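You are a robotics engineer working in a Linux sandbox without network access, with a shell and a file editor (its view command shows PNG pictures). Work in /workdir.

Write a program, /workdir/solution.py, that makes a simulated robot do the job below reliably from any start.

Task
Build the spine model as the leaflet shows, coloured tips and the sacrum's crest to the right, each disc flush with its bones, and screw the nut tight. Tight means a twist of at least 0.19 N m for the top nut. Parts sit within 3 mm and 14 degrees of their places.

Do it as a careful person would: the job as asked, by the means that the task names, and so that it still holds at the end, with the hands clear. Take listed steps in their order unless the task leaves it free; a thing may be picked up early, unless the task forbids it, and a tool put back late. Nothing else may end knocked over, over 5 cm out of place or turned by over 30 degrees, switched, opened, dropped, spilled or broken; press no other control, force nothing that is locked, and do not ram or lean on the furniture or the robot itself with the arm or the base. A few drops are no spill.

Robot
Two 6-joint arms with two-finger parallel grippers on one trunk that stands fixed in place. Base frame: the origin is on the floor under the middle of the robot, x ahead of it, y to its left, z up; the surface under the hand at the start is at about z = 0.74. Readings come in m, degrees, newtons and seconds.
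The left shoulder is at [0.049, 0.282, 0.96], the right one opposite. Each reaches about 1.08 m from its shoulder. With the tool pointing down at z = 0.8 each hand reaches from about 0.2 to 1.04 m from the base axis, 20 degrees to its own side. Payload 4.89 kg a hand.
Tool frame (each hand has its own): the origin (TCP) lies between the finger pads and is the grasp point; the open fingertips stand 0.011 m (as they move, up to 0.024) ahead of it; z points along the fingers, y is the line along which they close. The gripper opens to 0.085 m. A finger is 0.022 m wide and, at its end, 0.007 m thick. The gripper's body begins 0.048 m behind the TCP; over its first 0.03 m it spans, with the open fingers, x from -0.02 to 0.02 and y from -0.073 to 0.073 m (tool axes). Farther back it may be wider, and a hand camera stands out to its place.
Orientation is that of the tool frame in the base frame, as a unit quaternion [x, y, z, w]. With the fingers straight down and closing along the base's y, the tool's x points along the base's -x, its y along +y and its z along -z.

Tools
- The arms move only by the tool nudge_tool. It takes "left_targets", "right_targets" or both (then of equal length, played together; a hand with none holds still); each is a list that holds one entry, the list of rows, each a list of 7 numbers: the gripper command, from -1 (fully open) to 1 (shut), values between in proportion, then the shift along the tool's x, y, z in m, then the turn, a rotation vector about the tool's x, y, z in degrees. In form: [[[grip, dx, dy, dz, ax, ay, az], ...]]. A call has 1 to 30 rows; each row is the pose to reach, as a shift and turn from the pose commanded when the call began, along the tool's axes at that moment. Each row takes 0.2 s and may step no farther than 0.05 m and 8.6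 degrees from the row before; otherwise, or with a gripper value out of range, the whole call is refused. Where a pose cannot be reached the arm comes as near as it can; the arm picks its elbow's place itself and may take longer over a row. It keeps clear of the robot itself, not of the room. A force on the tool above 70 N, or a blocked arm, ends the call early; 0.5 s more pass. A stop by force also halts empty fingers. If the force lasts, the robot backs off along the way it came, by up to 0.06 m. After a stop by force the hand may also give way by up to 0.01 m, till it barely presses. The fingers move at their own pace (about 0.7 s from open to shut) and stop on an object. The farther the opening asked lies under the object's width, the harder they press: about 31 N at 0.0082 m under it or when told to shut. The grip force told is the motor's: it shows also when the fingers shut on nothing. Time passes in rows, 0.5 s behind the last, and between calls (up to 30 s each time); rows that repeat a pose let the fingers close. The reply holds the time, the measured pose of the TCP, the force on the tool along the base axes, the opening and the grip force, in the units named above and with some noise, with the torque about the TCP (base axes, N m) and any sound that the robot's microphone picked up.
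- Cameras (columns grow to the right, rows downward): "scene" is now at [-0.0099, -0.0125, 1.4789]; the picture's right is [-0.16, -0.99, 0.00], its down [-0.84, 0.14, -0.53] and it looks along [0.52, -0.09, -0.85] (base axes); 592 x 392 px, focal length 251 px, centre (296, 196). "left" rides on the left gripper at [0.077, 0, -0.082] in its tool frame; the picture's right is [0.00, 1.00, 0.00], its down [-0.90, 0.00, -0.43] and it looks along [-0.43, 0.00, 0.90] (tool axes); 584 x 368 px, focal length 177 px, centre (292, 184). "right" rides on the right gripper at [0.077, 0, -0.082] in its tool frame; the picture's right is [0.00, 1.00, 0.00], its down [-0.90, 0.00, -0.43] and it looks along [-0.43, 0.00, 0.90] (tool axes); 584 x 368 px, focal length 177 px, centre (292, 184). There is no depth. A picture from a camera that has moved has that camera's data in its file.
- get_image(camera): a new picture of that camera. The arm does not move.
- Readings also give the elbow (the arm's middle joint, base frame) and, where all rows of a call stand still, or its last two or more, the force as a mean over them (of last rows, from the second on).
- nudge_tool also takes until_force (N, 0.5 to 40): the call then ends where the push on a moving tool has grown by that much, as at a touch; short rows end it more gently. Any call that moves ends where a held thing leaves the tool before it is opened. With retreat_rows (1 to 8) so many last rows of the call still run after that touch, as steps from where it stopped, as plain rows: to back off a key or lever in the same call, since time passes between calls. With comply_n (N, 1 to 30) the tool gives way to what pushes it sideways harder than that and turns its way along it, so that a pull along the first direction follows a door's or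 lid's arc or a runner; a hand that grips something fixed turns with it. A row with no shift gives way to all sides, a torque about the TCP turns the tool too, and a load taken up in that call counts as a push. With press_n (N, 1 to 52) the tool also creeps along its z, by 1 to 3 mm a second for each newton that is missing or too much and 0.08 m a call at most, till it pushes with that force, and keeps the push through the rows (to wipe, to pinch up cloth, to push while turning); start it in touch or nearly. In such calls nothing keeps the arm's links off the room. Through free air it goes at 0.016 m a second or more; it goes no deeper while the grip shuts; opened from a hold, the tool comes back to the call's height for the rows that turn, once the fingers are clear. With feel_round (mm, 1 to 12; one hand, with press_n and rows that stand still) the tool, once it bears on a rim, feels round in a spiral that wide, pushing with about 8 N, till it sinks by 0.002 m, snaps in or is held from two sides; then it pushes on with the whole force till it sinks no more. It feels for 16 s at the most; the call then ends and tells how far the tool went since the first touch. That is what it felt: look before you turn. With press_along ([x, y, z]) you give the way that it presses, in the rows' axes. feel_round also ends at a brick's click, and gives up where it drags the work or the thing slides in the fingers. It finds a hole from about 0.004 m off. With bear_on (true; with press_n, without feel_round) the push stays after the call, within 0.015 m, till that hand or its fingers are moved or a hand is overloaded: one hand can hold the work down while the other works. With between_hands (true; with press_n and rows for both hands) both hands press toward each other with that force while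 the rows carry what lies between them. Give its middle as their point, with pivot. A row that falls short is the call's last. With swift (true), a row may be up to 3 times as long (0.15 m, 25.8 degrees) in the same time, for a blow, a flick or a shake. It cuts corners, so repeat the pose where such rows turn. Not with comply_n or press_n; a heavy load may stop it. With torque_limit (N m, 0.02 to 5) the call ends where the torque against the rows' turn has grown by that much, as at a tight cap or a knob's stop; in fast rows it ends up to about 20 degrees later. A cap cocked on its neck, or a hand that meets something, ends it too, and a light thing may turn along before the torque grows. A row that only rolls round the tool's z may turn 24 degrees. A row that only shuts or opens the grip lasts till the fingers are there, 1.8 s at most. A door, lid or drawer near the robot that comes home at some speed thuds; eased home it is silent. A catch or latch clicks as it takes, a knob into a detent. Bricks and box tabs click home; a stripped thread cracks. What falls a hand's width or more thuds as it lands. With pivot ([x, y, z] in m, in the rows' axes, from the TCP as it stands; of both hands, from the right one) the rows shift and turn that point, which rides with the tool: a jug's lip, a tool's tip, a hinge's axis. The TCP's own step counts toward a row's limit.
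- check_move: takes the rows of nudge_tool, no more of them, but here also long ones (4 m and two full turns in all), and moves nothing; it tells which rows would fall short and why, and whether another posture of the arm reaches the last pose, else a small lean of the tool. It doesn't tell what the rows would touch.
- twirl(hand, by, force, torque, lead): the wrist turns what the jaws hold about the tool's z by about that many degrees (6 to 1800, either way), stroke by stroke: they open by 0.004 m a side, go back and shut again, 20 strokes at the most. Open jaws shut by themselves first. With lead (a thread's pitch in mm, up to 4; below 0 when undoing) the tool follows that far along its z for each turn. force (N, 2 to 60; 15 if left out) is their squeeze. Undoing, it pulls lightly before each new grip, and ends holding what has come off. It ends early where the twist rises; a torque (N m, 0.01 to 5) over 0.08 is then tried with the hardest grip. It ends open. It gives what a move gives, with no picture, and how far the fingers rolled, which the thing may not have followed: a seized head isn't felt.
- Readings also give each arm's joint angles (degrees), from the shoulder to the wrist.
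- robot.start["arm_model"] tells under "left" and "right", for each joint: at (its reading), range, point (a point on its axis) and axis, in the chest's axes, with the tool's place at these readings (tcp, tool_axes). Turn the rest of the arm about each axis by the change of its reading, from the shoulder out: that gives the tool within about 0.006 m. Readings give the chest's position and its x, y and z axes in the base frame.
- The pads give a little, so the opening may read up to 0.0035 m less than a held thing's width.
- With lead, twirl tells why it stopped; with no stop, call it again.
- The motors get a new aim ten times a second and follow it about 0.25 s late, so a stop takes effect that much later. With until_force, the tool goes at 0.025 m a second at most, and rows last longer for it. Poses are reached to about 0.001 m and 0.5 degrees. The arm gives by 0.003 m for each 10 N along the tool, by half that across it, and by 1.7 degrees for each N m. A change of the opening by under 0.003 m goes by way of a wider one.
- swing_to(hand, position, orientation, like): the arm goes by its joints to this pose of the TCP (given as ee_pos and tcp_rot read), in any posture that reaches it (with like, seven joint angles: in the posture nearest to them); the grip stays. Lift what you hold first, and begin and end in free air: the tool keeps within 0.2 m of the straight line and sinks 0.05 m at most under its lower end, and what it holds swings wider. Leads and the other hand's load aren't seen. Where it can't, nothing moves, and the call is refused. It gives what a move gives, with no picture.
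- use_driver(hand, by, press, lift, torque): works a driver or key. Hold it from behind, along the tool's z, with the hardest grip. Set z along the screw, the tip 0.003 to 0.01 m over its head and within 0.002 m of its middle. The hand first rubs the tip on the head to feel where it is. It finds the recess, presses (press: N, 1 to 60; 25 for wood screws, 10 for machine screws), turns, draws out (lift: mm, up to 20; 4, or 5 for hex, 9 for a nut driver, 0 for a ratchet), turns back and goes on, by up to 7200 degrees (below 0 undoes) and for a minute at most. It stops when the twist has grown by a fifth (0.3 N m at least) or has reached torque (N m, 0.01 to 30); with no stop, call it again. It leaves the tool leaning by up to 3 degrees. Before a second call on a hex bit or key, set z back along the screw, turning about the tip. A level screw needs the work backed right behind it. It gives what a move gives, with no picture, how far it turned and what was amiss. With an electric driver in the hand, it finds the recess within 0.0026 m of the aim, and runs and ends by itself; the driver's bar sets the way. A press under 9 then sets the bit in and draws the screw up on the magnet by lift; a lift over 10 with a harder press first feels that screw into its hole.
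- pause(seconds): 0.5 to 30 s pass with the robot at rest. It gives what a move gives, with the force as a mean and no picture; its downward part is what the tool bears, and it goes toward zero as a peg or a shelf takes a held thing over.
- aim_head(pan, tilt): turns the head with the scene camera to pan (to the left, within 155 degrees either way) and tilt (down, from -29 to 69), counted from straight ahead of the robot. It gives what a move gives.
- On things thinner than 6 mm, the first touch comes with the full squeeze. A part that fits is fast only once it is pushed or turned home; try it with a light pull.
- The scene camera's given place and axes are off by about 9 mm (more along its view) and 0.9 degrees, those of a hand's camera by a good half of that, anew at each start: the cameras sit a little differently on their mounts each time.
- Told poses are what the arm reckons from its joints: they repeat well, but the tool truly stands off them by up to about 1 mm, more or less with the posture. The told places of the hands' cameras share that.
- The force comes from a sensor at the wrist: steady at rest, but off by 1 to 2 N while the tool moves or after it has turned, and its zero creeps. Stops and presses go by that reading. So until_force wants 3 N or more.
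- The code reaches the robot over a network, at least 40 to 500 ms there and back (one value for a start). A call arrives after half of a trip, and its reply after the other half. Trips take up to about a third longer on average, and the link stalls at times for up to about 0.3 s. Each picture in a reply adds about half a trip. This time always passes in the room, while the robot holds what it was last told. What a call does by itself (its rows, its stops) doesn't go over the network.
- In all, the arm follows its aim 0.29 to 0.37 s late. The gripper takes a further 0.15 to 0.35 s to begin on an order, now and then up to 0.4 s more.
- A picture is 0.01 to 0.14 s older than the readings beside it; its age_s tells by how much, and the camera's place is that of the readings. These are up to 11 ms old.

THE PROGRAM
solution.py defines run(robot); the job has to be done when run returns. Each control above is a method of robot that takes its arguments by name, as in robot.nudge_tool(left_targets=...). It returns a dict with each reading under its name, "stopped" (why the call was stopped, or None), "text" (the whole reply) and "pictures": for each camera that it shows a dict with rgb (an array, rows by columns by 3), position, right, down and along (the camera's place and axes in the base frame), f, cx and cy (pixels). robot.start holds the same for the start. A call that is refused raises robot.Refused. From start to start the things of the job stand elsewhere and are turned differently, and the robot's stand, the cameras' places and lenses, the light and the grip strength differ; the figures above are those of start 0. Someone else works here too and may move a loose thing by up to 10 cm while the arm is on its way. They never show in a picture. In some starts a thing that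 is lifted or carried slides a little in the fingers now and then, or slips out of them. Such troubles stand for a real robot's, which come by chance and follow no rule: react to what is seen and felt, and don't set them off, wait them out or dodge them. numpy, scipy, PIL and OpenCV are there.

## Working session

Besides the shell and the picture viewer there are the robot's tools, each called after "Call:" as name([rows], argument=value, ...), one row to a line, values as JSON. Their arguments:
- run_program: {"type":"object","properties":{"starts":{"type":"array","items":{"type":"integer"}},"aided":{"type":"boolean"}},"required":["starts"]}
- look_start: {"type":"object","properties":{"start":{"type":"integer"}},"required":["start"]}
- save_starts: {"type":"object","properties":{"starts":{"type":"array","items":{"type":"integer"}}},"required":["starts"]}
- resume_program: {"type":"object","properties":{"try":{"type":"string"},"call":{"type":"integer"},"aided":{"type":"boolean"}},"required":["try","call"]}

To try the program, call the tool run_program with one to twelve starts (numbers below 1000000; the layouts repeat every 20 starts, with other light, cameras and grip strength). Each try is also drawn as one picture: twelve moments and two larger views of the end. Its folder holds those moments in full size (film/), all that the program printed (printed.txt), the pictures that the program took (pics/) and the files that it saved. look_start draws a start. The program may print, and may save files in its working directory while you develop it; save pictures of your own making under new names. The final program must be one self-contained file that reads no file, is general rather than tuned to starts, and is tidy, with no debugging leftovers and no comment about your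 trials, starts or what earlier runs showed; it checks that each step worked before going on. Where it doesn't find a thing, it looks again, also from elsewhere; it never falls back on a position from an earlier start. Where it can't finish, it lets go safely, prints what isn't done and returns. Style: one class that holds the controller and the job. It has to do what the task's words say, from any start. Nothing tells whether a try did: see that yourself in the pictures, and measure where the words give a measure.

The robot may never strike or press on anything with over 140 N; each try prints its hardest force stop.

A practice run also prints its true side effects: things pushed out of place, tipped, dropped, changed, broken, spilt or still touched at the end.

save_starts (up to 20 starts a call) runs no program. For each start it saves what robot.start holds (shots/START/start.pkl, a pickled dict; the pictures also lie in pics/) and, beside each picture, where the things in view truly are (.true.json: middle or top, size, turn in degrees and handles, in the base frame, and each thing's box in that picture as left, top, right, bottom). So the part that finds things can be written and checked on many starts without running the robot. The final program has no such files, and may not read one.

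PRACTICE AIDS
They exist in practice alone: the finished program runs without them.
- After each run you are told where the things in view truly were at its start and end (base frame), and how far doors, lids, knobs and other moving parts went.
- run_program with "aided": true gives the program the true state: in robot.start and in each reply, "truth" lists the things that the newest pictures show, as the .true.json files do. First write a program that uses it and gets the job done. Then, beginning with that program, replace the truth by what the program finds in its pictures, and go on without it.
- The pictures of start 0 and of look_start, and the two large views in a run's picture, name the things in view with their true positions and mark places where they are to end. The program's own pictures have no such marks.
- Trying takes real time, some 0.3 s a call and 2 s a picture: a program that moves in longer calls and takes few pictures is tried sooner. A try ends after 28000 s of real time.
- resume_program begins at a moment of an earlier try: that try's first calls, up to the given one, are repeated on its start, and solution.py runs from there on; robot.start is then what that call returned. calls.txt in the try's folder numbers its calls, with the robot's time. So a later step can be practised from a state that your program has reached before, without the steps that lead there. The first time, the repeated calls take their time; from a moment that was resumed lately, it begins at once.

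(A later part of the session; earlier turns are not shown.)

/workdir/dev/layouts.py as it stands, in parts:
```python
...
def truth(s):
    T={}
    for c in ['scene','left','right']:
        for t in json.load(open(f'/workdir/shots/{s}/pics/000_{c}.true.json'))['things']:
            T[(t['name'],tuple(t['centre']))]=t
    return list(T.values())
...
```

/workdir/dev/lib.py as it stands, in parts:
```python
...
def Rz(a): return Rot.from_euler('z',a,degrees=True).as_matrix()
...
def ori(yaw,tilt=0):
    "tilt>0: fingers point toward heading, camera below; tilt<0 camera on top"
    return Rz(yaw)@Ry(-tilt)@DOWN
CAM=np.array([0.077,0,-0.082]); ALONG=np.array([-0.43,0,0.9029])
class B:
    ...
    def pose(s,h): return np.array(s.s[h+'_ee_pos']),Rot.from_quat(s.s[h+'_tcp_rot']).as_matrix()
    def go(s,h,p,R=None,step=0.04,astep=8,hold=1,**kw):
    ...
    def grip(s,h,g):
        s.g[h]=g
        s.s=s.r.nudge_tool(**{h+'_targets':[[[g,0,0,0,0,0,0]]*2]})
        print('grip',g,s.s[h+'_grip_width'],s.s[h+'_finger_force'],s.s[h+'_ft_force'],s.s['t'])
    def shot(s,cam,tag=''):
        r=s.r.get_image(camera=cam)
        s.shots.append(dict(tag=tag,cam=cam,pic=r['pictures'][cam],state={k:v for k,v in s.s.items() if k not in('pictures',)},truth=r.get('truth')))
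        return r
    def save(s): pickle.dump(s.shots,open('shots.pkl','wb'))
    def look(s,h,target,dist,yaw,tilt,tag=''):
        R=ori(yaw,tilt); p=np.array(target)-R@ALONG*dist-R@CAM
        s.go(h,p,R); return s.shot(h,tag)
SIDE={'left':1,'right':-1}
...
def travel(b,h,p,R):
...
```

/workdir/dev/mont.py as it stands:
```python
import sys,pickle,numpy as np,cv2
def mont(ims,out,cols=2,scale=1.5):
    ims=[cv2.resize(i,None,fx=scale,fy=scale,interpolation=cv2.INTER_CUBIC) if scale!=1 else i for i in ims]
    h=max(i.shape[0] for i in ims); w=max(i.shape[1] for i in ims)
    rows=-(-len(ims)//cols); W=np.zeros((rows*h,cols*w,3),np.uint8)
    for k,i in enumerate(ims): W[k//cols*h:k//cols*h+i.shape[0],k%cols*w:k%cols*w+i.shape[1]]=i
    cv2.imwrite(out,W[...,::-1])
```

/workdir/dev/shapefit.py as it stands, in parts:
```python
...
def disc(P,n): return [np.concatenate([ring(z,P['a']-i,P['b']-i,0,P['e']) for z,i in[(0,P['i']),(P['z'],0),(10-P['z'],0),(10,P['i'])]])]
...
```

View /workdir/pics/m2.png

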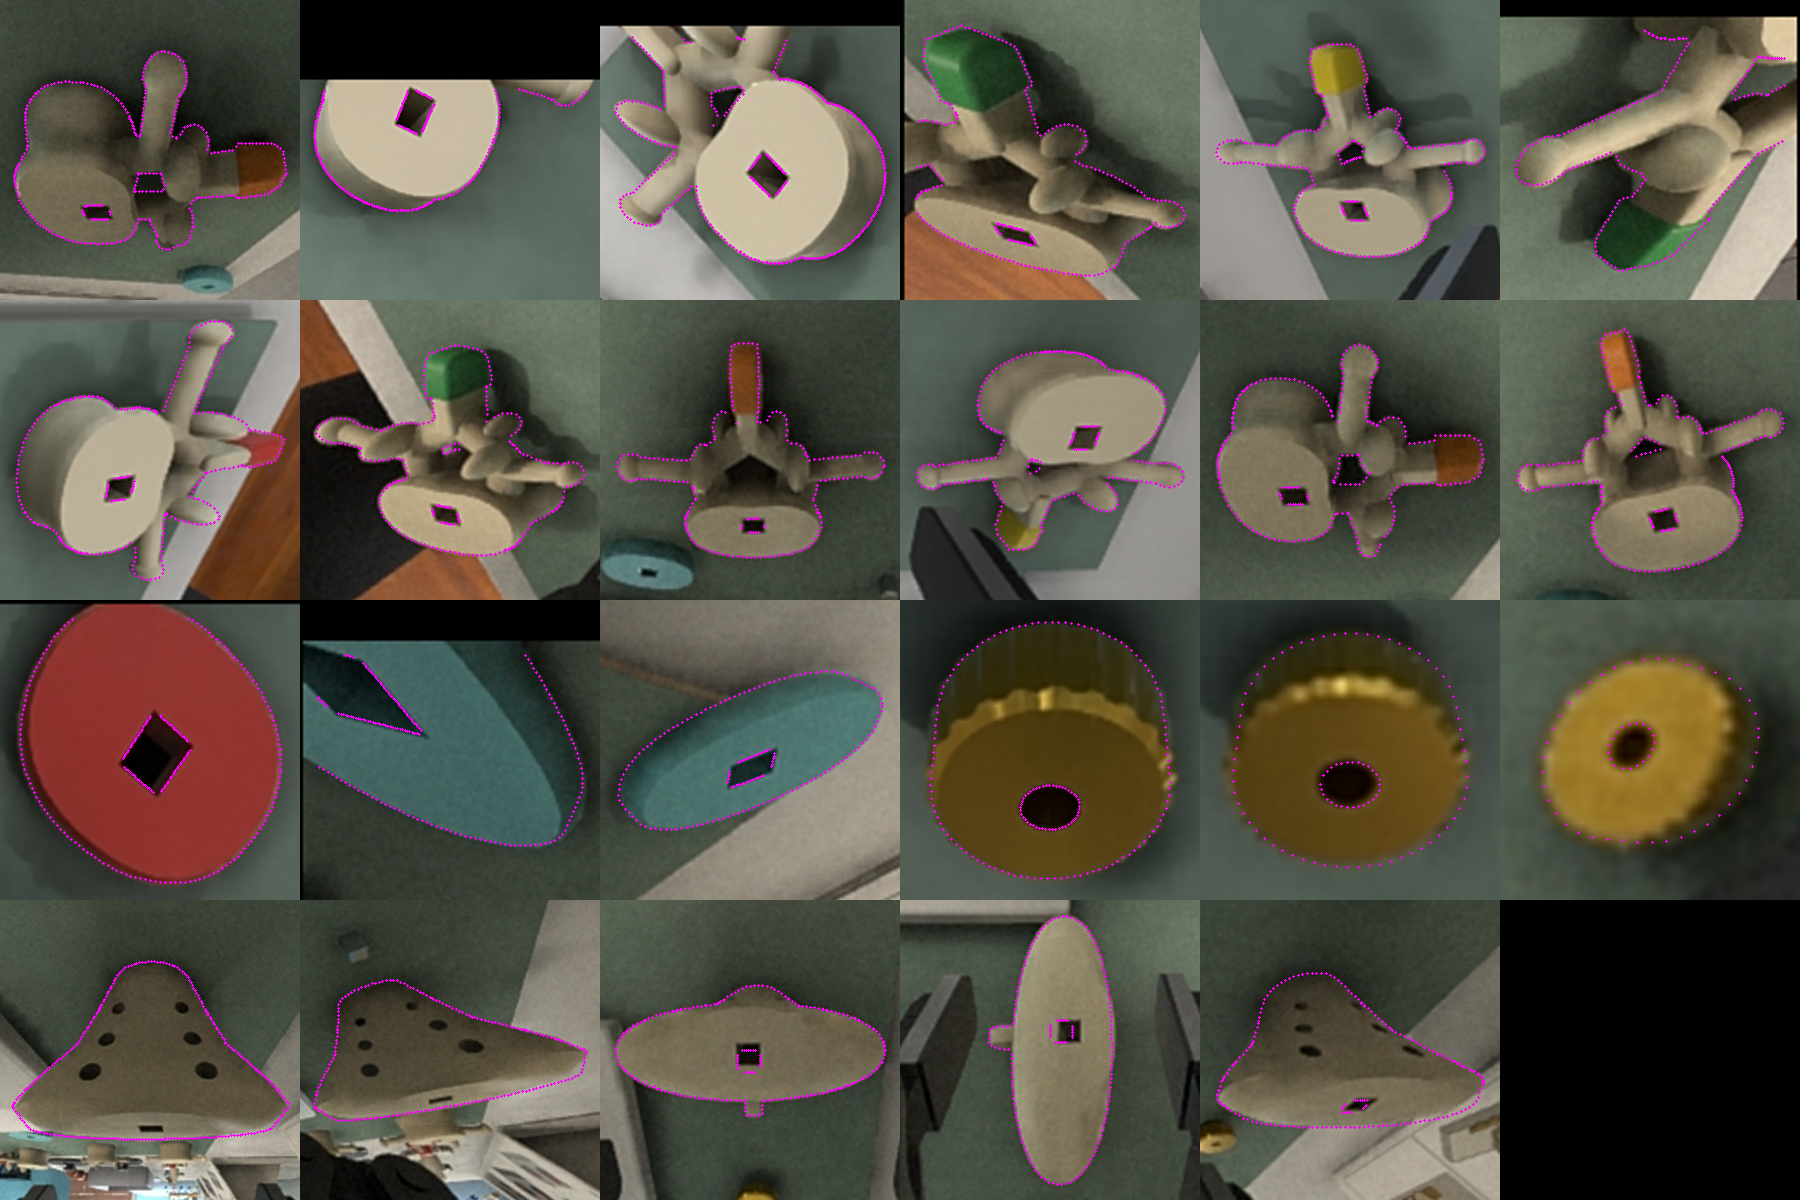

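```bash
cd /workdir; cat > dev/e4.py <<'E'
def tip(w): return np.sqrt(0.05715**2-(w/2-0.0049)**2)-0.0327
def G(w): return 1-2*w/0.085
def top(head,tilt): return ori(head+180,-tilt)
def run(robot):
    b=B(robot)
    rod=np.array([0.465,-0.063])
    def turn(h,p,R): travel(b,h,np.array(p),R)
    def extra():
        print('   ',[l for l in b.s['text'].split('\n') if not l.startswith(('left','right','chest','head'))], [k for k in b.s if not k.startswith(('left','right'))][6:],b.s['stopped'])
    def tr(r,names):
        T=[(t['name'],t['centre'],t['yaw'],t['tilt']) for t in r['truth'] if any(n in t['name'] for n in names) and (t['name']!='spinal disc' or t['centre'][2]>0.76)]; print('   T',T); return T
    def job(h,name,hole,head,head2,tilt,w,zg,deep,seat,off=(0,0,0),side=0,err=(0,0),show=None):
        print('=====',h,hole)
        R=top(head,tilt); R2=top(head2,tilt)
        g=np.array([side,0,tip(w)-deep])
        P=np.array([*hole,0.749+zg])+Rz(head)@off-R@g
        b.g[h]=G(w+0.02)
        turn(h,[P[0]-0.06,P[1],1.07],R)
        b.go(h,P+[0,0,0.04],R)
        b.go(h,P,R,step=0.01,until_force=5)
        b.grip(h,1); tr(b.shot(h,'shut'),[name])
        b.go(h,P+[0,0,0.1],R)
        if show: show(np.array([*hole,0.749+0.13]))
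        b.go(h,[P[0]-0.06,P[1],1.1],R)
        Q=np.array([*(rod+err),zg])+Rz(head2)@off-R2@g
        turn(h,[Q[0],Q[1],1.12],R2)
        b.go(h,Q+[0,0,1.026],R2); b.go(h,Q+[0,0,1.023],R2); tr(b.shot(h,'above'),[name,'rod'])
        if name=='nut': return Q,R2
        b.go(h,Q+[0,0,1.007],R2,step=0.003,until_force=8,hold=2); tr(b.shot(h,'thread'),[name,'rod'])
        b.go(h,Q+[0,0,0.98],R2,step=0.003,until_force=12,hold=2);tr(b.shot(h,'square'),[name,'rod'])
        for z in np.linspace(0.98,seat,4)[1:]: b.go(h,Q+[0,0,z],R2,step=0.02,until_force=15,hold=2); tr(b.s,[name,'rod'])
        b.grip(h,G(w+0.016)); extra()
        p,_=b.pose(h); p=p-R2[:,2]*0.05
        b.go(h,p,R2); tr(b.shot(h,'away'),[name,'rod'])
        b.go(h,[p[0],p[1],1.12],R2)
    def show(c):
        turn('right',[0.55,-0.2,1.0],ori(90,30))
        b.look('right',c,0.15,90,50,'sacrum')
        b.look('right',c,0.15,125,40,'sacrum')
        b.look('right',c,0.17,90,50,'sacrum')
        turn('right',[0.55,-0.35,1.0],ori(90,30))
    # side views of the standing sacrum
    turn('left',[0.6,0.1,1.0],ori(0,30))
    b.go('left',[0.59,0.03,0.85],ori(-15,48)); b.shot('left','side')
    b.go('left',[0.62,0.03,0.85],ori(-60,48))
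    b.go('left',[0.62,0.0,0.85],ori(-130,40)); b.shot('left','side')
    turn('left',[0.6,0.1,1.0],ori(0,0))
    job('left','sacrum',[0.5872,0.0041],180,180,48,0.05,0.040,0.012,0.765,off=(0,0.008,0),show=show)
    job('left','disc',[0.621,0.2156],-131.5,0,48,0.033,0.0052,0.003,0.826,side=-0.008,err=(0.001,0.001))
    turn('left',[0.5,0.25,1.1],ori(-90,40))
    Q,R=job('right','nut',[0.583,-0.1162],180,180,0,0.026,0.010,0.005,0)
    h='right'
    b.look('left',[*rod,1.012],0.17,-90,64,'nutside')
    b.go(h,Q+[0,0,1.012],R,step=0.002,until_force=4,hold=2); tr(b.shot('left','nutside'),['nut','rod'])
    for i in range(4):
        b.s=robot.twirl(hand=h,by=[360,1800,1800,1800][i],force=15,torque=0.25,lead=1.5); extra()
        print(b.s[h+'_ee_pos'],b.s[h+'_grip_width'],b.s[h+'_joint angles']); tr(b.shot('left','nutside'),['nut','rod'])
    b.save()
E
cat dev/lib.py dev/e4.py > solution.py
```

```text
(no output)
```

Call:
run_program(starts=[0], aided=true)

```text
start 0: the program ran to its end; ended at 363 s after 84 calls; force stops 1, the hardest at 70 N; side effects: none; picture: runs/007_start0/film.png
truly, at the start (base frame, m): model sacrum middle [0.587, -0.004, 0.779], turned -90.0 degrees; spinal disc middle [0.371, -0.045, 0.754], turned -163.0 degrees; red-tipped vertebra middle [0.351, -0.328, 0.764], turned -170.0 degrees; spinal disc middle [0.558, -0.206, 0.754], turned -123.0 degrees; orange-tipped vertebra middle [0.491, 0.149, 0.764], turned 104.0 degrees; spinal disc middle [0.434, -0.197, 0.754], turned 50.0 degrees; yellow-tipped vertebra middle [0.6, -0.308, 0.764], turned -90.0 degrees; spinal disc middle [0.457, 0.058, 0.754], turned -94.0 degrees; green-tipped vertebra middle [0.339, 0.141, 0.764], turned 75.0 degrees; spinal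 disc middle [0.621, 0.216, 0.754], turned 139.0 degrees; blue-tipped vertebra middle [0.49, -0.314, 0.764], turned -90.0 degrees; top nut middle [0.583, -0.116, 0.756], turned -169.0 degrees; idler gear middle [0.595, -0.46, 0.75], turned -90.0 degrees; drive gear middle [0.6, -0.55, 0.761], turned -90.0 degrees; machine leaflet middle [0.769, -0.66, 0.873], turned -90.0 degrees; kneading disc middle [0.488, -0.475, 0.751], turned -90.0 degrees
truly, at the end (base frame, m): model sacrum middle [0.465, -0.07, 0.797], turned -90.0 degrees; spinal disc middle [0.371, -0.045, 0.754], turned -163.0 degrees; red-tipped vertebra middle [0.351, -0.328, 0.764], turned -170.0 degrees; spinal disc middle [0.558, -0.206, 0.754], turned -123.0 degrees; orange-tipped vertebra middle [0.491, 0.15, 0.764], turned 104.0 degrees; spinal disc middle [0.434, -0.197, 0.754], turned 50.0 degrees; yellow-tipped vertebra middle [0.6, -0.308, 0.764], turned -90.0 degrees; spinal disc middle [0.457, 0.058, 0.754], turned -94.0 degrees; green-tipped vertebra middle [0.339, 0.142, 0.764], turned 75.0 degrees; spinal disc middle [0.465, -0.062, 0.832], turned -89.0 degrees; blue-tipped vertebra middle [0.49, -0.314, 0.764], turned -90.0 degrees; top nut middle [0.465, -0.062, 1.014], turned -169.0 degrees; rod stand middle [0.465, -0.074, 0.884], turned -90.0 degrees; spine kit board middle [0.485, -0.075, 0.75], turned -90.0 degrees; spine leaflet middle [0.825, -0.009, 0.873], turned -91.0 degrees
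.7, 26.9]
right t 166.6 err [ 0.4  0.  -0.2] [-0.34 -0.23  0.  ] F [-0.5, 0.3, 0.2] w 0.0256 [27.2, 5.5, 0.0, 97.2, 102.8, 90.4, 27.2] []
right t 168.1 err [0.3 0.2 0.3] [0.34 0.23 0.  ] F [-0.1, 0.3, 0.5] w 0.0256 [26.9, 5.6, 0.0, 97.5, 103.0, 89.7, 26.9] []
   T [('top nut', [0.466, -0.063, 1.031], -169.0, 1), ('rod stand', [0.465, -0.074, 0.884], -90.0, 0)]
left t 171.3 err [ 0.  -0.3  0.4] [ 0.06  0.21 -0.13] F [-1.3, -0.1, -5.6] w 0.0488 [9.5, 6.1, 0.0, 125.4, 149.8, 27.6, -69.5] []
stopped stopped in row 8 (right hand): the force on the tool changed by as much as was asked; the commanded pose now lies on the row's line, as far along as the tool got
right t 174.3 err [-0.4  1.3  0.4] [-0.46 -0.23  0.  ] F [-0.2, 1.1, -0.1] w 0.0256 [27.3, 6.0, 0.0, 98.6, 104.7, 90.4, 27.4] []
   T [('top nut', [0.465, -0.062, 1.02], -169.0, 0), ('rod stand', [0.465, -0.074, 0.884], -90.0, 0)]
    ['t: 206.0', 'stops so far: 1, the hardest at 70 N', 'fingers rolled: 360.0', 'strokes: 4'] ['stops so far', 'fingers rolled', 'strokes', 'truth', 'pictures'] None
[0.465, -0.0617, 1.0407] 0.0384 [27.5, 6.2, 0.0, 98.6, 104.7, 90.7, 27.2]
   T [('top nut', [0.465, -0.062, 1.019], -167.0, 0), ('rod stand', [0.465, -0.074, 0.884], -90.0, 0)]
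    ['t: 274.7', 'stops so far: 1, the hardest at 70 N', 'fingers rolled: 1020.0', 'strokes: 7'] ['stops so far', 'fingers rolled', 'strokes', 'truth', 'pictures'] None
[0.4647, -0.0619, 1.0389] 0.0384 [27.4, 6.2, 0.0, 98.8, 104.9, 90.6, 146.7]
   T [('top nut', [0.465, -0.062, 1.016], -106.0, 0), ('rod stand', [0.465, -0.074, 0.884], -90.0, 0)]
    ['t: 348.9', 'stops so far: 1, the hardest at 70 N', 'fingers rolled: 769.0', 'strokes: 7', 'stopped: the twist at the wrist rose to the torque asked for'] ['stops so far', 'fingers rolled', 'strokes', 'truth', 'pictures'] the twist at the wrist rose to the torque asked for
[0.4649, -0.0619, 1.038] 0.0384 [27.3, 6.2, 0.0, 98.9, 105.0, 90.4, -14.8]
   T [('top nut', [0.465, -0.062, 1.014], -169.0, 0), ('rod stand', [0.465, -0.074, 0.884], -90.0, 0)]
    ['t: 362.7', 'stops so far: 1, the hardest at 70 N', 'fingers rolled: 0.0', 'strokes: 2', 'stopped: the twist at the wrist rose to the torque asked for'] ['stops so far', 'fingers rolled', 'strokes', 'truth', 'pictures'] the twist at the wrist rose to the torque asked for
[0.4649, -0.0618, 1.0381] 0.0384 [27.4, 6.2, 0.0, 98.9, 105.0, 90.5, -12.4]
   T [('top nut', [0.465, -0.062, 1.014], -169.0, 0), ('rod stand', [0.465, -0.074, 0.884], -90.0, 0)]
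```

```bash
cd /workdir; sed -e 's/ w \(0\.[0-9]*\) .*/ w \1/' -e "s/'stopped', 'text'.*tilt',//" -e 's/err \(\[[^]]*\]\) \[[^]]*\]/\1/' runs/007_start0/printed.txt | grep -v -e 'travel to' -e ' got ' | cut -c1-420 | head -75
```

```text
left t 5.2 [-0.7 -0.5  0.2] F [1.2, 1.7, 1.0] w 0.0852
left t 8.1 [ 0.2  0.1 -0.4] F [0.2, 2.6, -0.1] w 0.0852
left t 11.1 [0.7 0.1 0.1] F [0.2, 1.3, 0.0] w 0.0852
===== left [0.5872, 0.0041]
left t 23.6 [-0.9 -0.1 -0.6] F [-0.9, -2.5, 0.1] w 0.0703
left t 26.4 [-0.2 -0.1 -0.3] F [0.6, 0.3, -0.3] w 0.0703
grip 1 0.0499 30.7 [0.5, -0.1, -0.3] 29.3
   T [('model sacrum', [0.587, -0.004, 0.779], -90.0, 0)]
left t 31.7 [ 0.1 -0.1 -0.2] F [0.4, 0.1, -1.6] w 0.0499
right t 38.2 [ 1.2 -7.   9.6] F [-5.8, -24.9, 22.5] w 0.0835
stopped stopped in row 4 (right hand): the force on the tool passed its limit at 70 N (the readings are from after the stop) (hand on the other arm); the commanded pose is now the measured one
right t 40.4 [ -9.2 -15.3   2.2] F [1.3, -5.9, 7.2] w 0.0844
right t 42.6 [-0.9  6.5  3.1] F [-0.4, 13.3, 12.7] w 0.084
left t 49.3 [ 0.4  0.  -0.3] F [0.6, -0.2, -1.5] w 0.0496
left t 52.6 [-0.6 -0.3  0.1] F [0.4, -0.2, -1.4] w 0.0496
left t 54.1 [0.5 0.7 0. ] F [0.1, -0.1, -1.1] w 0.0496
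   T [('model sacrum', [0.465, -0.07, 1.053], -90.0, 1), ('rod stand', [0.465, -0.075, 0.884], -90.0, 0)]
left t 57.3 [ 0.1 -0.3  0. ] F [0.2, 0.5, -1.2] w 0.0496
   T [('model sacrum', [0.465, -0.071, 1.037], -89.0, 1), ('rod stand', [0.465, -0.075, 0.884], -90.0, 0)]
left t 61.2 [ 0.3 -0.8 -0.3] F [-0.1, -2.9, -0.1] w 0.0496
   T [('model sacrum', [0.465, -0.071, 1.01], -89.0, 1), ('rod stand', [0.465, -0.075, 0.884], -90.0, 0)]
left t 66.1 [-0.1 -0.7  0.8] F [2.4, -4.7, 0.1] w 0.0496
   T [('model sacrum', [0.465, -0.071, 0.939], -90.0, 1), ('rod stand', [0.465, -0.075, 0.884], -90.0, 0)]
left t 70.5 [0.1 0.  1.1] F [0.5, -8.9, 2.5] w 0.0496
   T [('model sacrum', [0.465, -0.071, 0.868], -90.0, 0), ('rod stand', [0.465, -0.074, 0.884], -90.0, 0)]
left t 74.8 [0.2 0.3 2. ] F [0.4, -10.3, 7.5] w 0.0496
   T [('model sacrum', [0.465, -0.07, 0.797], -90.0, 1), ('rod stand', [0.465, -0.074, 0.884], -90.0, 0)]
grip -0.5529411764705883 0.0665 0.0 [0.8, 0.1, 0.1] 77.5
    ['t: 77.5', 'stops so far: 1, the hardest at 70 N'] ['stops so far', 'truth', 'pictures'] None
left t 79.3 [-1.2  2.3 -3.8] F [0.2, -0.2, -0.7] w 0.0668
   T [('model sacrum', [0.465, -0.07, 0.797], -90.0, 0), ('rod stand', [0.465, -0.074, 0.884], -90.0, 0)]
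left t 82.6 [0.8 0.1 0.6] F [0.7, -0.6, -0.6] w 0.0668
===== left [0.621, 0.2156]
left t 88.1 [ 0.8  0.4 -0. ] F [0.1, -0.7, -2.1] w 0.0536
left t 91.0 [-0.2 -0.3  0.1] F [-0.4, 0.2, -0.1] w 0.0536
grip 1 0.0329 30.6 [-0.3, 0.4, 0.3] 93.0
   T [('kneading disc', [0.488, -0.475, 0.751], -90.0, 0)]
left t 95.4 [ 0.4  0.  -0.7] F [0.4, -0.2, -1.3] w 0.0329
left t 97.9 [-0.1  1.   0.4] F [0.5, -0.1, -0.3] w 0.0329
left t 111.2 [0.  0.9 0.4] F [1.3, 4.9, 6.3] w 0.0329
left t 112.7 [-0.1 -0.3 -0.1] F [0.9, 4.9, 6.9] w 0.0329
   T [('spinal disc', [0.465, -0.062, 1.028], -89.0, 1), ('rod stand', [0.465, -0.074, 0.884], -90.0, 0), ('kneading disc', [0.488, -0.475, 0.751], -90.0, 0)]
left t 115.8 [-0.1  0.2 -0.1] F [0.6, 0.4, -0.2] w 0.0329
   T [('spinal disc', [0.465, -0.062, 1.012], -89.0, 1), ('rod stand', [0.465, -0.074, 0.884], -90.0, 0), ('kneading disc', [0.488, -0.475, 0.751], -90.0, 0)]
left t 119.6 [ 0.  -0.3  0.1] F [0.2, -1.4, -0.6] w 0.0329
   T [('spinal disc', [0.465, -0.062, 0.985], -89.0, 1), ('rod stand', [0.465, -0.074, 0.884], -90.0, 0), ('kneading disc', [0.488, -0.475, 0.751], -90.0, 0)]
left t 123.7 [-0.1 -0.1  0.4] F [-0.5, 1.1, -0.2] w 0.0329
   T [('spinal disc', [0.465, -0.062, 0.934], -89.0, 1), ('rod stand', [0.465, -0.074, 0.884], -90.0, 0), ('kneading disc', [0.488, -0.475, 0.751], -90.0, 0)]
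left t 127.3 [ 0.  -0.2 -0.3] F [0.6, -0.1, 0.1] w 0.0329
   T [('spinal disc', [0.465, -0.062, 0.882], -89.0, 1), ('rod stand', [0.465, -0.074, 0.884], -90.0, 0), ('kneading disc', [0.488, -0.475, 0.751], -90.0, 0)]
left t 130.8 [0.1 0.2 1.3] F [0.3, 0.0, 2.8] w 0.0329
   T [('spinal disc', [0.465, -0.062, 0.832], -89.0, 1), ('rod stand', [0.465, -0.074, 0.884], -90.0, 0), ('kneading disc', [0.488, -0.475, 0.751], -90.0, 0)]
grip -0.15294117647058814 0.0488 0.1 [-0.7, -0.1, 0.4] 133.0
    ['t: 133.0', 'stops so far: 1, the hardest at 70 N'] ['stops so far', 'truth', 'pictures'] None
left t 134.7 [ 0.2  0.5 -0.1] F [-0.3, 0.0, -0.8] w 0.0488
   T [('spinal disc', [0.465, -0.062, 0.832], -89.0, 0), ('rod stand', [0.465, -0.074, 0.884], -90.0, 0), ('kneading disc', [0.488, -0.475, 0.751], -90.0, 0)]
left t 137.7 [ 0.4  1.1 -0.1] F [-0.2, 0.4, -0.6] w 0.0488
===== right [0.583, -0.1162]
right t 153.5 [ 0.   0.6 -0.1] F [0.3, -0.1, 0.1] w 0.046
right t 156.3 [-0.5 -0.4 -0.4] F [0.3, -0.3, 0.3] w 0.046
grip 1 0.0256 30.8 [0.4, -0.4, 0.5] 158.4
   T [('top nut', [0.583, -0.117, 0.757], -169.0, 0)]
right t 160.8 [0.2 0.1 0.4] F [-0.3, -0.3, -0.8] w 0.0256
right t 163.3 [-0.4 -0.7 -0.1] F [-0.4, -0.2, -1.1] w 0.0256
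right t 166.6 [ 0.4  0.  -0.2] F [-0.5, 0.3, 0.2] w 0.0256
right t 168.1 [0.3 0.2 0.3] F [-0.1, 0.3, 0.5] w 0.0256
   T [('top nut', [0.466, -0.063, 1.031], -169.0, 1), ('rod stand', [0.465, -0.074, 0.884], -90.0, 0)]
left t 171.3 [ 0.  -0.3  0.4] F [-1.3, -0.1, -5.6] w 0.0488
stopped stopped in row 8 (right hand): the force on the tool changed by as much as was asked; the commanded pose now lies on the row's line, as far along as the tool got
right t 174.3 [-0.4  1.3  0.4] F [-0.2, 1.1, -0.1] w 0.0256
   T [('top nut', [0.465, -0.062, 1.02], -169.0, 0), ('rod stand', [0.465, -0.074, 0.884], -90.0, 0)]
    ['t: 206.0', 'stops so far: 1, the hardest at 70 N', 'fingers rolled: 360.0', 'strokes: 4'] ['stops so far', 'fingers rolled', 'strokes', 'truth', 'pictures'] None
[0.465, -0.0617, 1.0407] 0.0384 [27.5, 6.2, 0.0, 98.6, 104.7, 90.7, 27.2]
   T [('top nut', [0.465, -0.062, 1.019], -167.0, 0), ('rod stand', [0.465, -0.074, 0.884], -90.0, 0)]
    ['t: 274.7', 'stops so far: 1, the hardest at 70 N', 'fingers rolled: 1020.0', 'strokes: 7'] ['stops so far', 'fingers rolled', 'strokes', 'truth', 'pictures'] None
```

```bash
cd /workdir
cat > dev/board0.py <<'E'
import sys,pickle,numpy as np,cv2
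sys.path.insert(0,'dev')
from mont import mont
np.set_printoptions(suppress=True,linewidth=160,precision=3)
def board(p):
    im=cv2.GaussianBlur(np.float32(p['rgb']),(0,0),1)+4
    xs=np.arange(0.1,1.1,0.005); ys=np.arange(-0.8,0.8,0.005)
    P=np.stack([*np.meshgrid(xs,ys,indexing='ij'),np.full((len(xs),len(ys)),0.749)],-1)
    Q=(P-p['position'])@np.array([p['right'],p['down'],p['along']]).T
    uv=np.float32(Q[...,:2]/np.maximum(Q[...,2:],0.01)*p['f']+[p['cx']-.5,p['cy']-.5])
    o=np.log(cv2.remap(im,uv,None,cv2.INTER_LINEAR,borderValue=(1,1,1)))
    ab=o[...,[0,2]]-o[...,1:2]
    white=np.median(ab[o.min(2)>np.percentile(o.min(2),90)],0); ab-=white
    m=np.float32((np.hypot(ab[...,0]+0.25,ab[...,1]+0.13)<0.11))
    sc=cv2.blur(m,(120,68)); i,j=np.unravel_index(cv2.GaussianBlur(sc,(0,0),2).argmax(),sc.shape)
    return np.array([xs[i],ys[j]]),sc.max(),white,np.median(ab[i-30:i+30,j-55:j+55].reshape(-1,2),0)
if __name__=='__main__':
    for s in range(20):
        d=pickle.load(open(f'shots/{s}/start.pkl','rb'))
        print(s,*board(d['pictures']['scene']),'|',*board(d['pictures']['left']))
E
python3 dev/board0.py; python3 -c "
import sys;sys.path.insert(0,'dev')
from mont import *
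S=pickle.load(open('runs/007_start0/shots.pkl','rb'))
print([(i,s['tag']) for i,s in enumerate(S)])
f=lambda i: np.ascontiguousarray(S[i]['pic']['rgb'][::-1,::-1])
g=lambda i: S[i]['pic']['rgb']
z=lambda a: cv2.resize(a,None,fx=3,fy=3,interpolation=2)
mont([f(i)[88:368,140:460] for i in (0,1,3)]+[g(i)[60:340,130:450] for i in (7,9,12,14,16)]+[z(f(i)[140:233,250:356]) for i in (17,21)],'pics/m2.png',5,1.1)
"
```

```text
0 [ 0.475 -0.065] 0.30625 [ 0.03  -0.048] [-0.148 -0.081] | [ 0.52 -0.08] 0.35392156 [ 0.047 -0.098] [-0.153 -0.067]
1 [ 0.625 -0.065] 0.28688726 [ 0.043 -0.126] [-0.148 -0.073] | [ 0.635 -0.065] 0.32990196 [ 0.037 -0.08 ] [-0.152 -0.073]
2 [0.535 0.035] 0.18419118 [ 0.092 -0.162] [-0.144 -0.074] | [0.545 0.02 ] 0.34509805 [ 0.072 -0.155] [-0.162 -0.061]
3 [ 0.465 -0.01 ] 0.1810049 [ 0.024 -0.12 ] [-0.136 -0.079] | [ 0.49  -0.015] 0.19264705 [ 0.035 -0.1  ] [-0.142 -0.074]
4 [0.515 0.01 ] 0.3120098 [ 0.056 -0.077] [-0.146 -0.079] | [0.53 0.01] 0.37610295 [ 0.072 -0.089] [-0.151 -0.073]
5 [ 0.485 -0.075] 0.3870098 [ 0.056 -0.142] [-0.146 -0.093] | [ 0.525 -0.06 ] 0.17659314 [ 0.067 -0.162] [-0.067 -0.062]
6 [ 0.615 -0.035] 0.17634805 [ 0.048 -0.093] [-0.127 -0.123] | [ 0.635 -0.015] 0.39117646 [ 0.065 -0.116] [-0.15  -0.082]
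7 [ 0.515 -0.03 ] 0.33982843 [ 0.037 -0.13 ] [-0.15  -0.078] | [ 0.53 -0.02] 0.48933825 [ 0.034 -0.116] [-0.159 -0.081]
8 [0.485 0.02 ] 0.3824755 [-0.032 -0.011] [-0.146 -0.086] | [0.505 0.03 ] 0.42242646 [-0.008 -0.027] [-0.16  -0.064]
9 [ 0.495 -0.14 ] 0.3137255 [-0.003 -0.052] [-0.145 -0.087] | [ 0.485 -0.115] 0.3230392 [ 0.032 -0.073] [-0.16 -0.06]
10 [ 0.43 -0.11] 0.46188724 [ 0.043 -0.075] [-0.161 -0.072] | [ 0.46  -0.115] 0.40036765 [ 0.065 -0.076] [-0.159 -0.071]
11 [0.485 0.035] 0.19620098 [ 0.015 -0.037] [-0.13  -0.112] | [0.51  0.065] 0.12953432 [ 0.049 -0.093] [-0.049  0.093]
12 [ 0.515 -0.125] 0.38615197 [ 0.009 -0.058] [-0.156 -0.072] | [ 0.535 -0.125] 0.422549 [-0.006 -0.064] [-0.157 -0.069]
13 [ 0.495 -0.03 ] 0.12732843 [ 0.003 -0.095] [-0.123 -0.077] | [ 0.475 -0.065] 0.09240196 [ 0.074 -0.127] [-0.121 -0.074]
14 [ 0.59  -0.025] 0.30845588 [ 0.032 -0.086] [-0.156 -0.066] | [ 0.585 -0.01 ] 0.42242646 [ 0.019 -0.077] [-0.159 -0.07 ]
15 [0.57 0.02] 0.12046569 [ 0.05  -0.096] [-0.136 -0.085] | [0.59  0.035] 0.36568627 [ 0.094 -0.098] [-0.156 -0.069]
16 [ 0.585 -0.025] 0.4642157 [ 0.018 -0.025] [-0.158 -0.075] | [0.625 0.01 ] 0.26911765 [ 0.034 -0.053] [-0.065 -0.052]
17 [0.55  0.015] 0.6045343 [ 0.031 -0.129] [-0.16  -0.081] | [0.57  0.065] 0.33995098 [ 0.076 -0.155] [-0.146 -0.079]
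18 [ 0.595 -0.06 ] 0.28088236 [ 0.046 -0.077] [-0.147 -0.08 ] | [ 0.58 -0.07] 0.4930147 [ 0.054 -0.087] [-0.159 -0.071]
19 [0.52  0.035] 0.34877452 [ 0.069 -0.1  ] [-0.146 -0.088] | [0.535 0.025] 0.44938725 [ 0.072 -0.103] [-0.153 -0.081]
[(0, 'side'), (1, 'side'), (2, 'shut'), (3, 'sacrum'), (4, 'sacrum'), (5, 'sacrum'), (6, 'above'), (7, 'thread'), (8, 'square'), (9, 'away'), (10, 'shut'), (11, 'above'), (12, 'thread'), (13, 'square'), (14, 'away'), (15, 'shut'), (16, 'above'), (17, 'nutside'), (18, 'nutside'), (19, 'nutside'), (20, 'nutside'), (21, 'nutside'), (22, 'nutside')]
```

View /workdir/pics/m2.png

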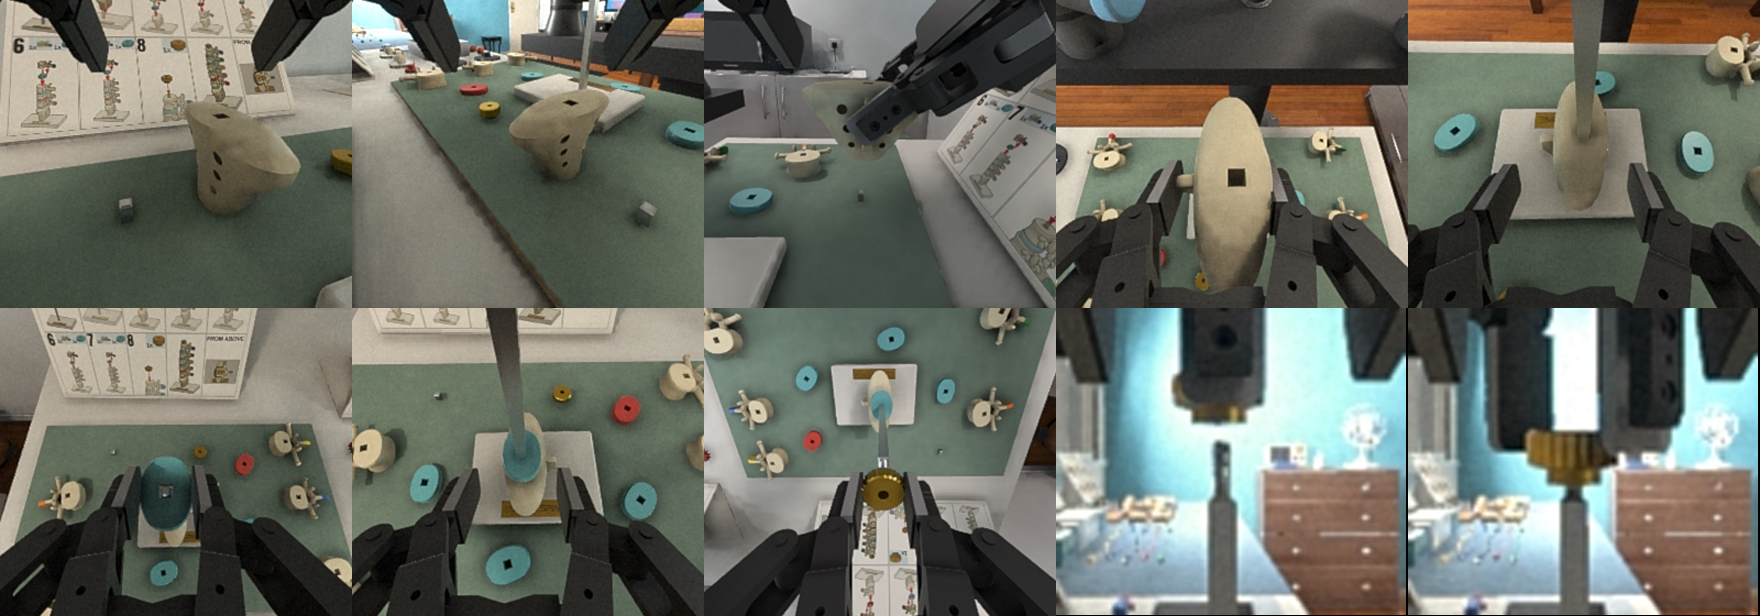

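```bash
cd /workdir; sed -i 's/ab\[...,0\]+0.25,ab\[...,1\]+0.13)<0.11/ab[...,0]+0.17,ab[...,1]+0.08)<0.09/' dev/board0.py; python3 dev/board0.py | cut -c1-32 | paste - - - -; cat > dev/e5.py <<'E'
import cv2,time
def run(robot):
    b=B(robot); t0=time.time()
    c=np.r_[board(robot.start['pictures']['scene'])[0],0.749]
    for h,s in SIDE.items():
        p,R=b.pose(h); b.go(h,[p[0],p[1],max(p[2],1.08)]); b.go(h,[0.45,0.55*s,1.12])
    for h,s in SIDE.items():
        for yaw,tilt,cam in [(0,-12,(0,.15,.42)),(0,-15,(.08,.15,.25)),(0,0,(-.12,.15,.24)),(-90,15,(-.1,.36,.24)),(90,-30,(.08,.30,.25))]:
            R=ori(yaw*s,tilt); p=c+np.array(cam)*[1,s,1]-R@CAM
            travel(b,h,p,R); b.shot(h,'survey')
        if h=='left':
            r=robot.check_move(left_targets=[[[-1,0,0,0.05,0,0,0],[-1,0.5,0.3,0.05,0,0,0],[-1,0,0.6,0,0,0,0],[-1,0,-0.6,0,0,0,0]]]); print(r)
            travel(b,h,np.array([0.45,0.55*s,1.12]),ori(0,0))
    b.shot('scene'); print('real',t0,time.time())
    b.save()
E
(cat dev/lib.py; sed -n '/^def board/,/^    return/p' dev/board0.py; cat dev/e5.py) > solution.py
```

```text
0 [ 0.475 -0.065] 0.60723037 [ 0	1 [ 0.625 -0.065] 0.6677696 [ 0.	2 [0.54 0.04] 0.66433823 [ 0.092	3 [ 0.465 -0.015] 0.6430147 [ 0.
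4 [0.515 0.015] 0.68014705 [ 0.0	5 [ 0.48 -0.07] 0.6944853 [ 0.05	6 [ 0.615 -0.02 ] 0.5540441 [ 0.	7 [ 0.52 -0.03] 0.66360295 [ 0.0
8 [0.49  0.025] 0.69056374 [-0.0	9 [ 0.5  -0.14] 0.717402 [-0.003	10 [ 0.43  -0.115] 0.6742647 [ 0	11 [0.485 0.05 ] 0.6610294 [ 0.0
12 [ 0.515 -0.13 ] 0.6802696 [ 0	13 [ 0.505 -0.07 ] 0.68210787 [ 	14 [ 0.59 -0.02] 0.6875 [ 0.032 	15 [0.57  0.035] 0.67512256 [ 0.
16 [ 0.585 -0.02 ] 0.6746324 [ 0	17 [0.555 0.015] 0.73651963 [ 0.	18 [ 0.595 -0.065] 0.67365193 [ 	19 [0.525 0.045] 0.6859069 [ 0.0
```

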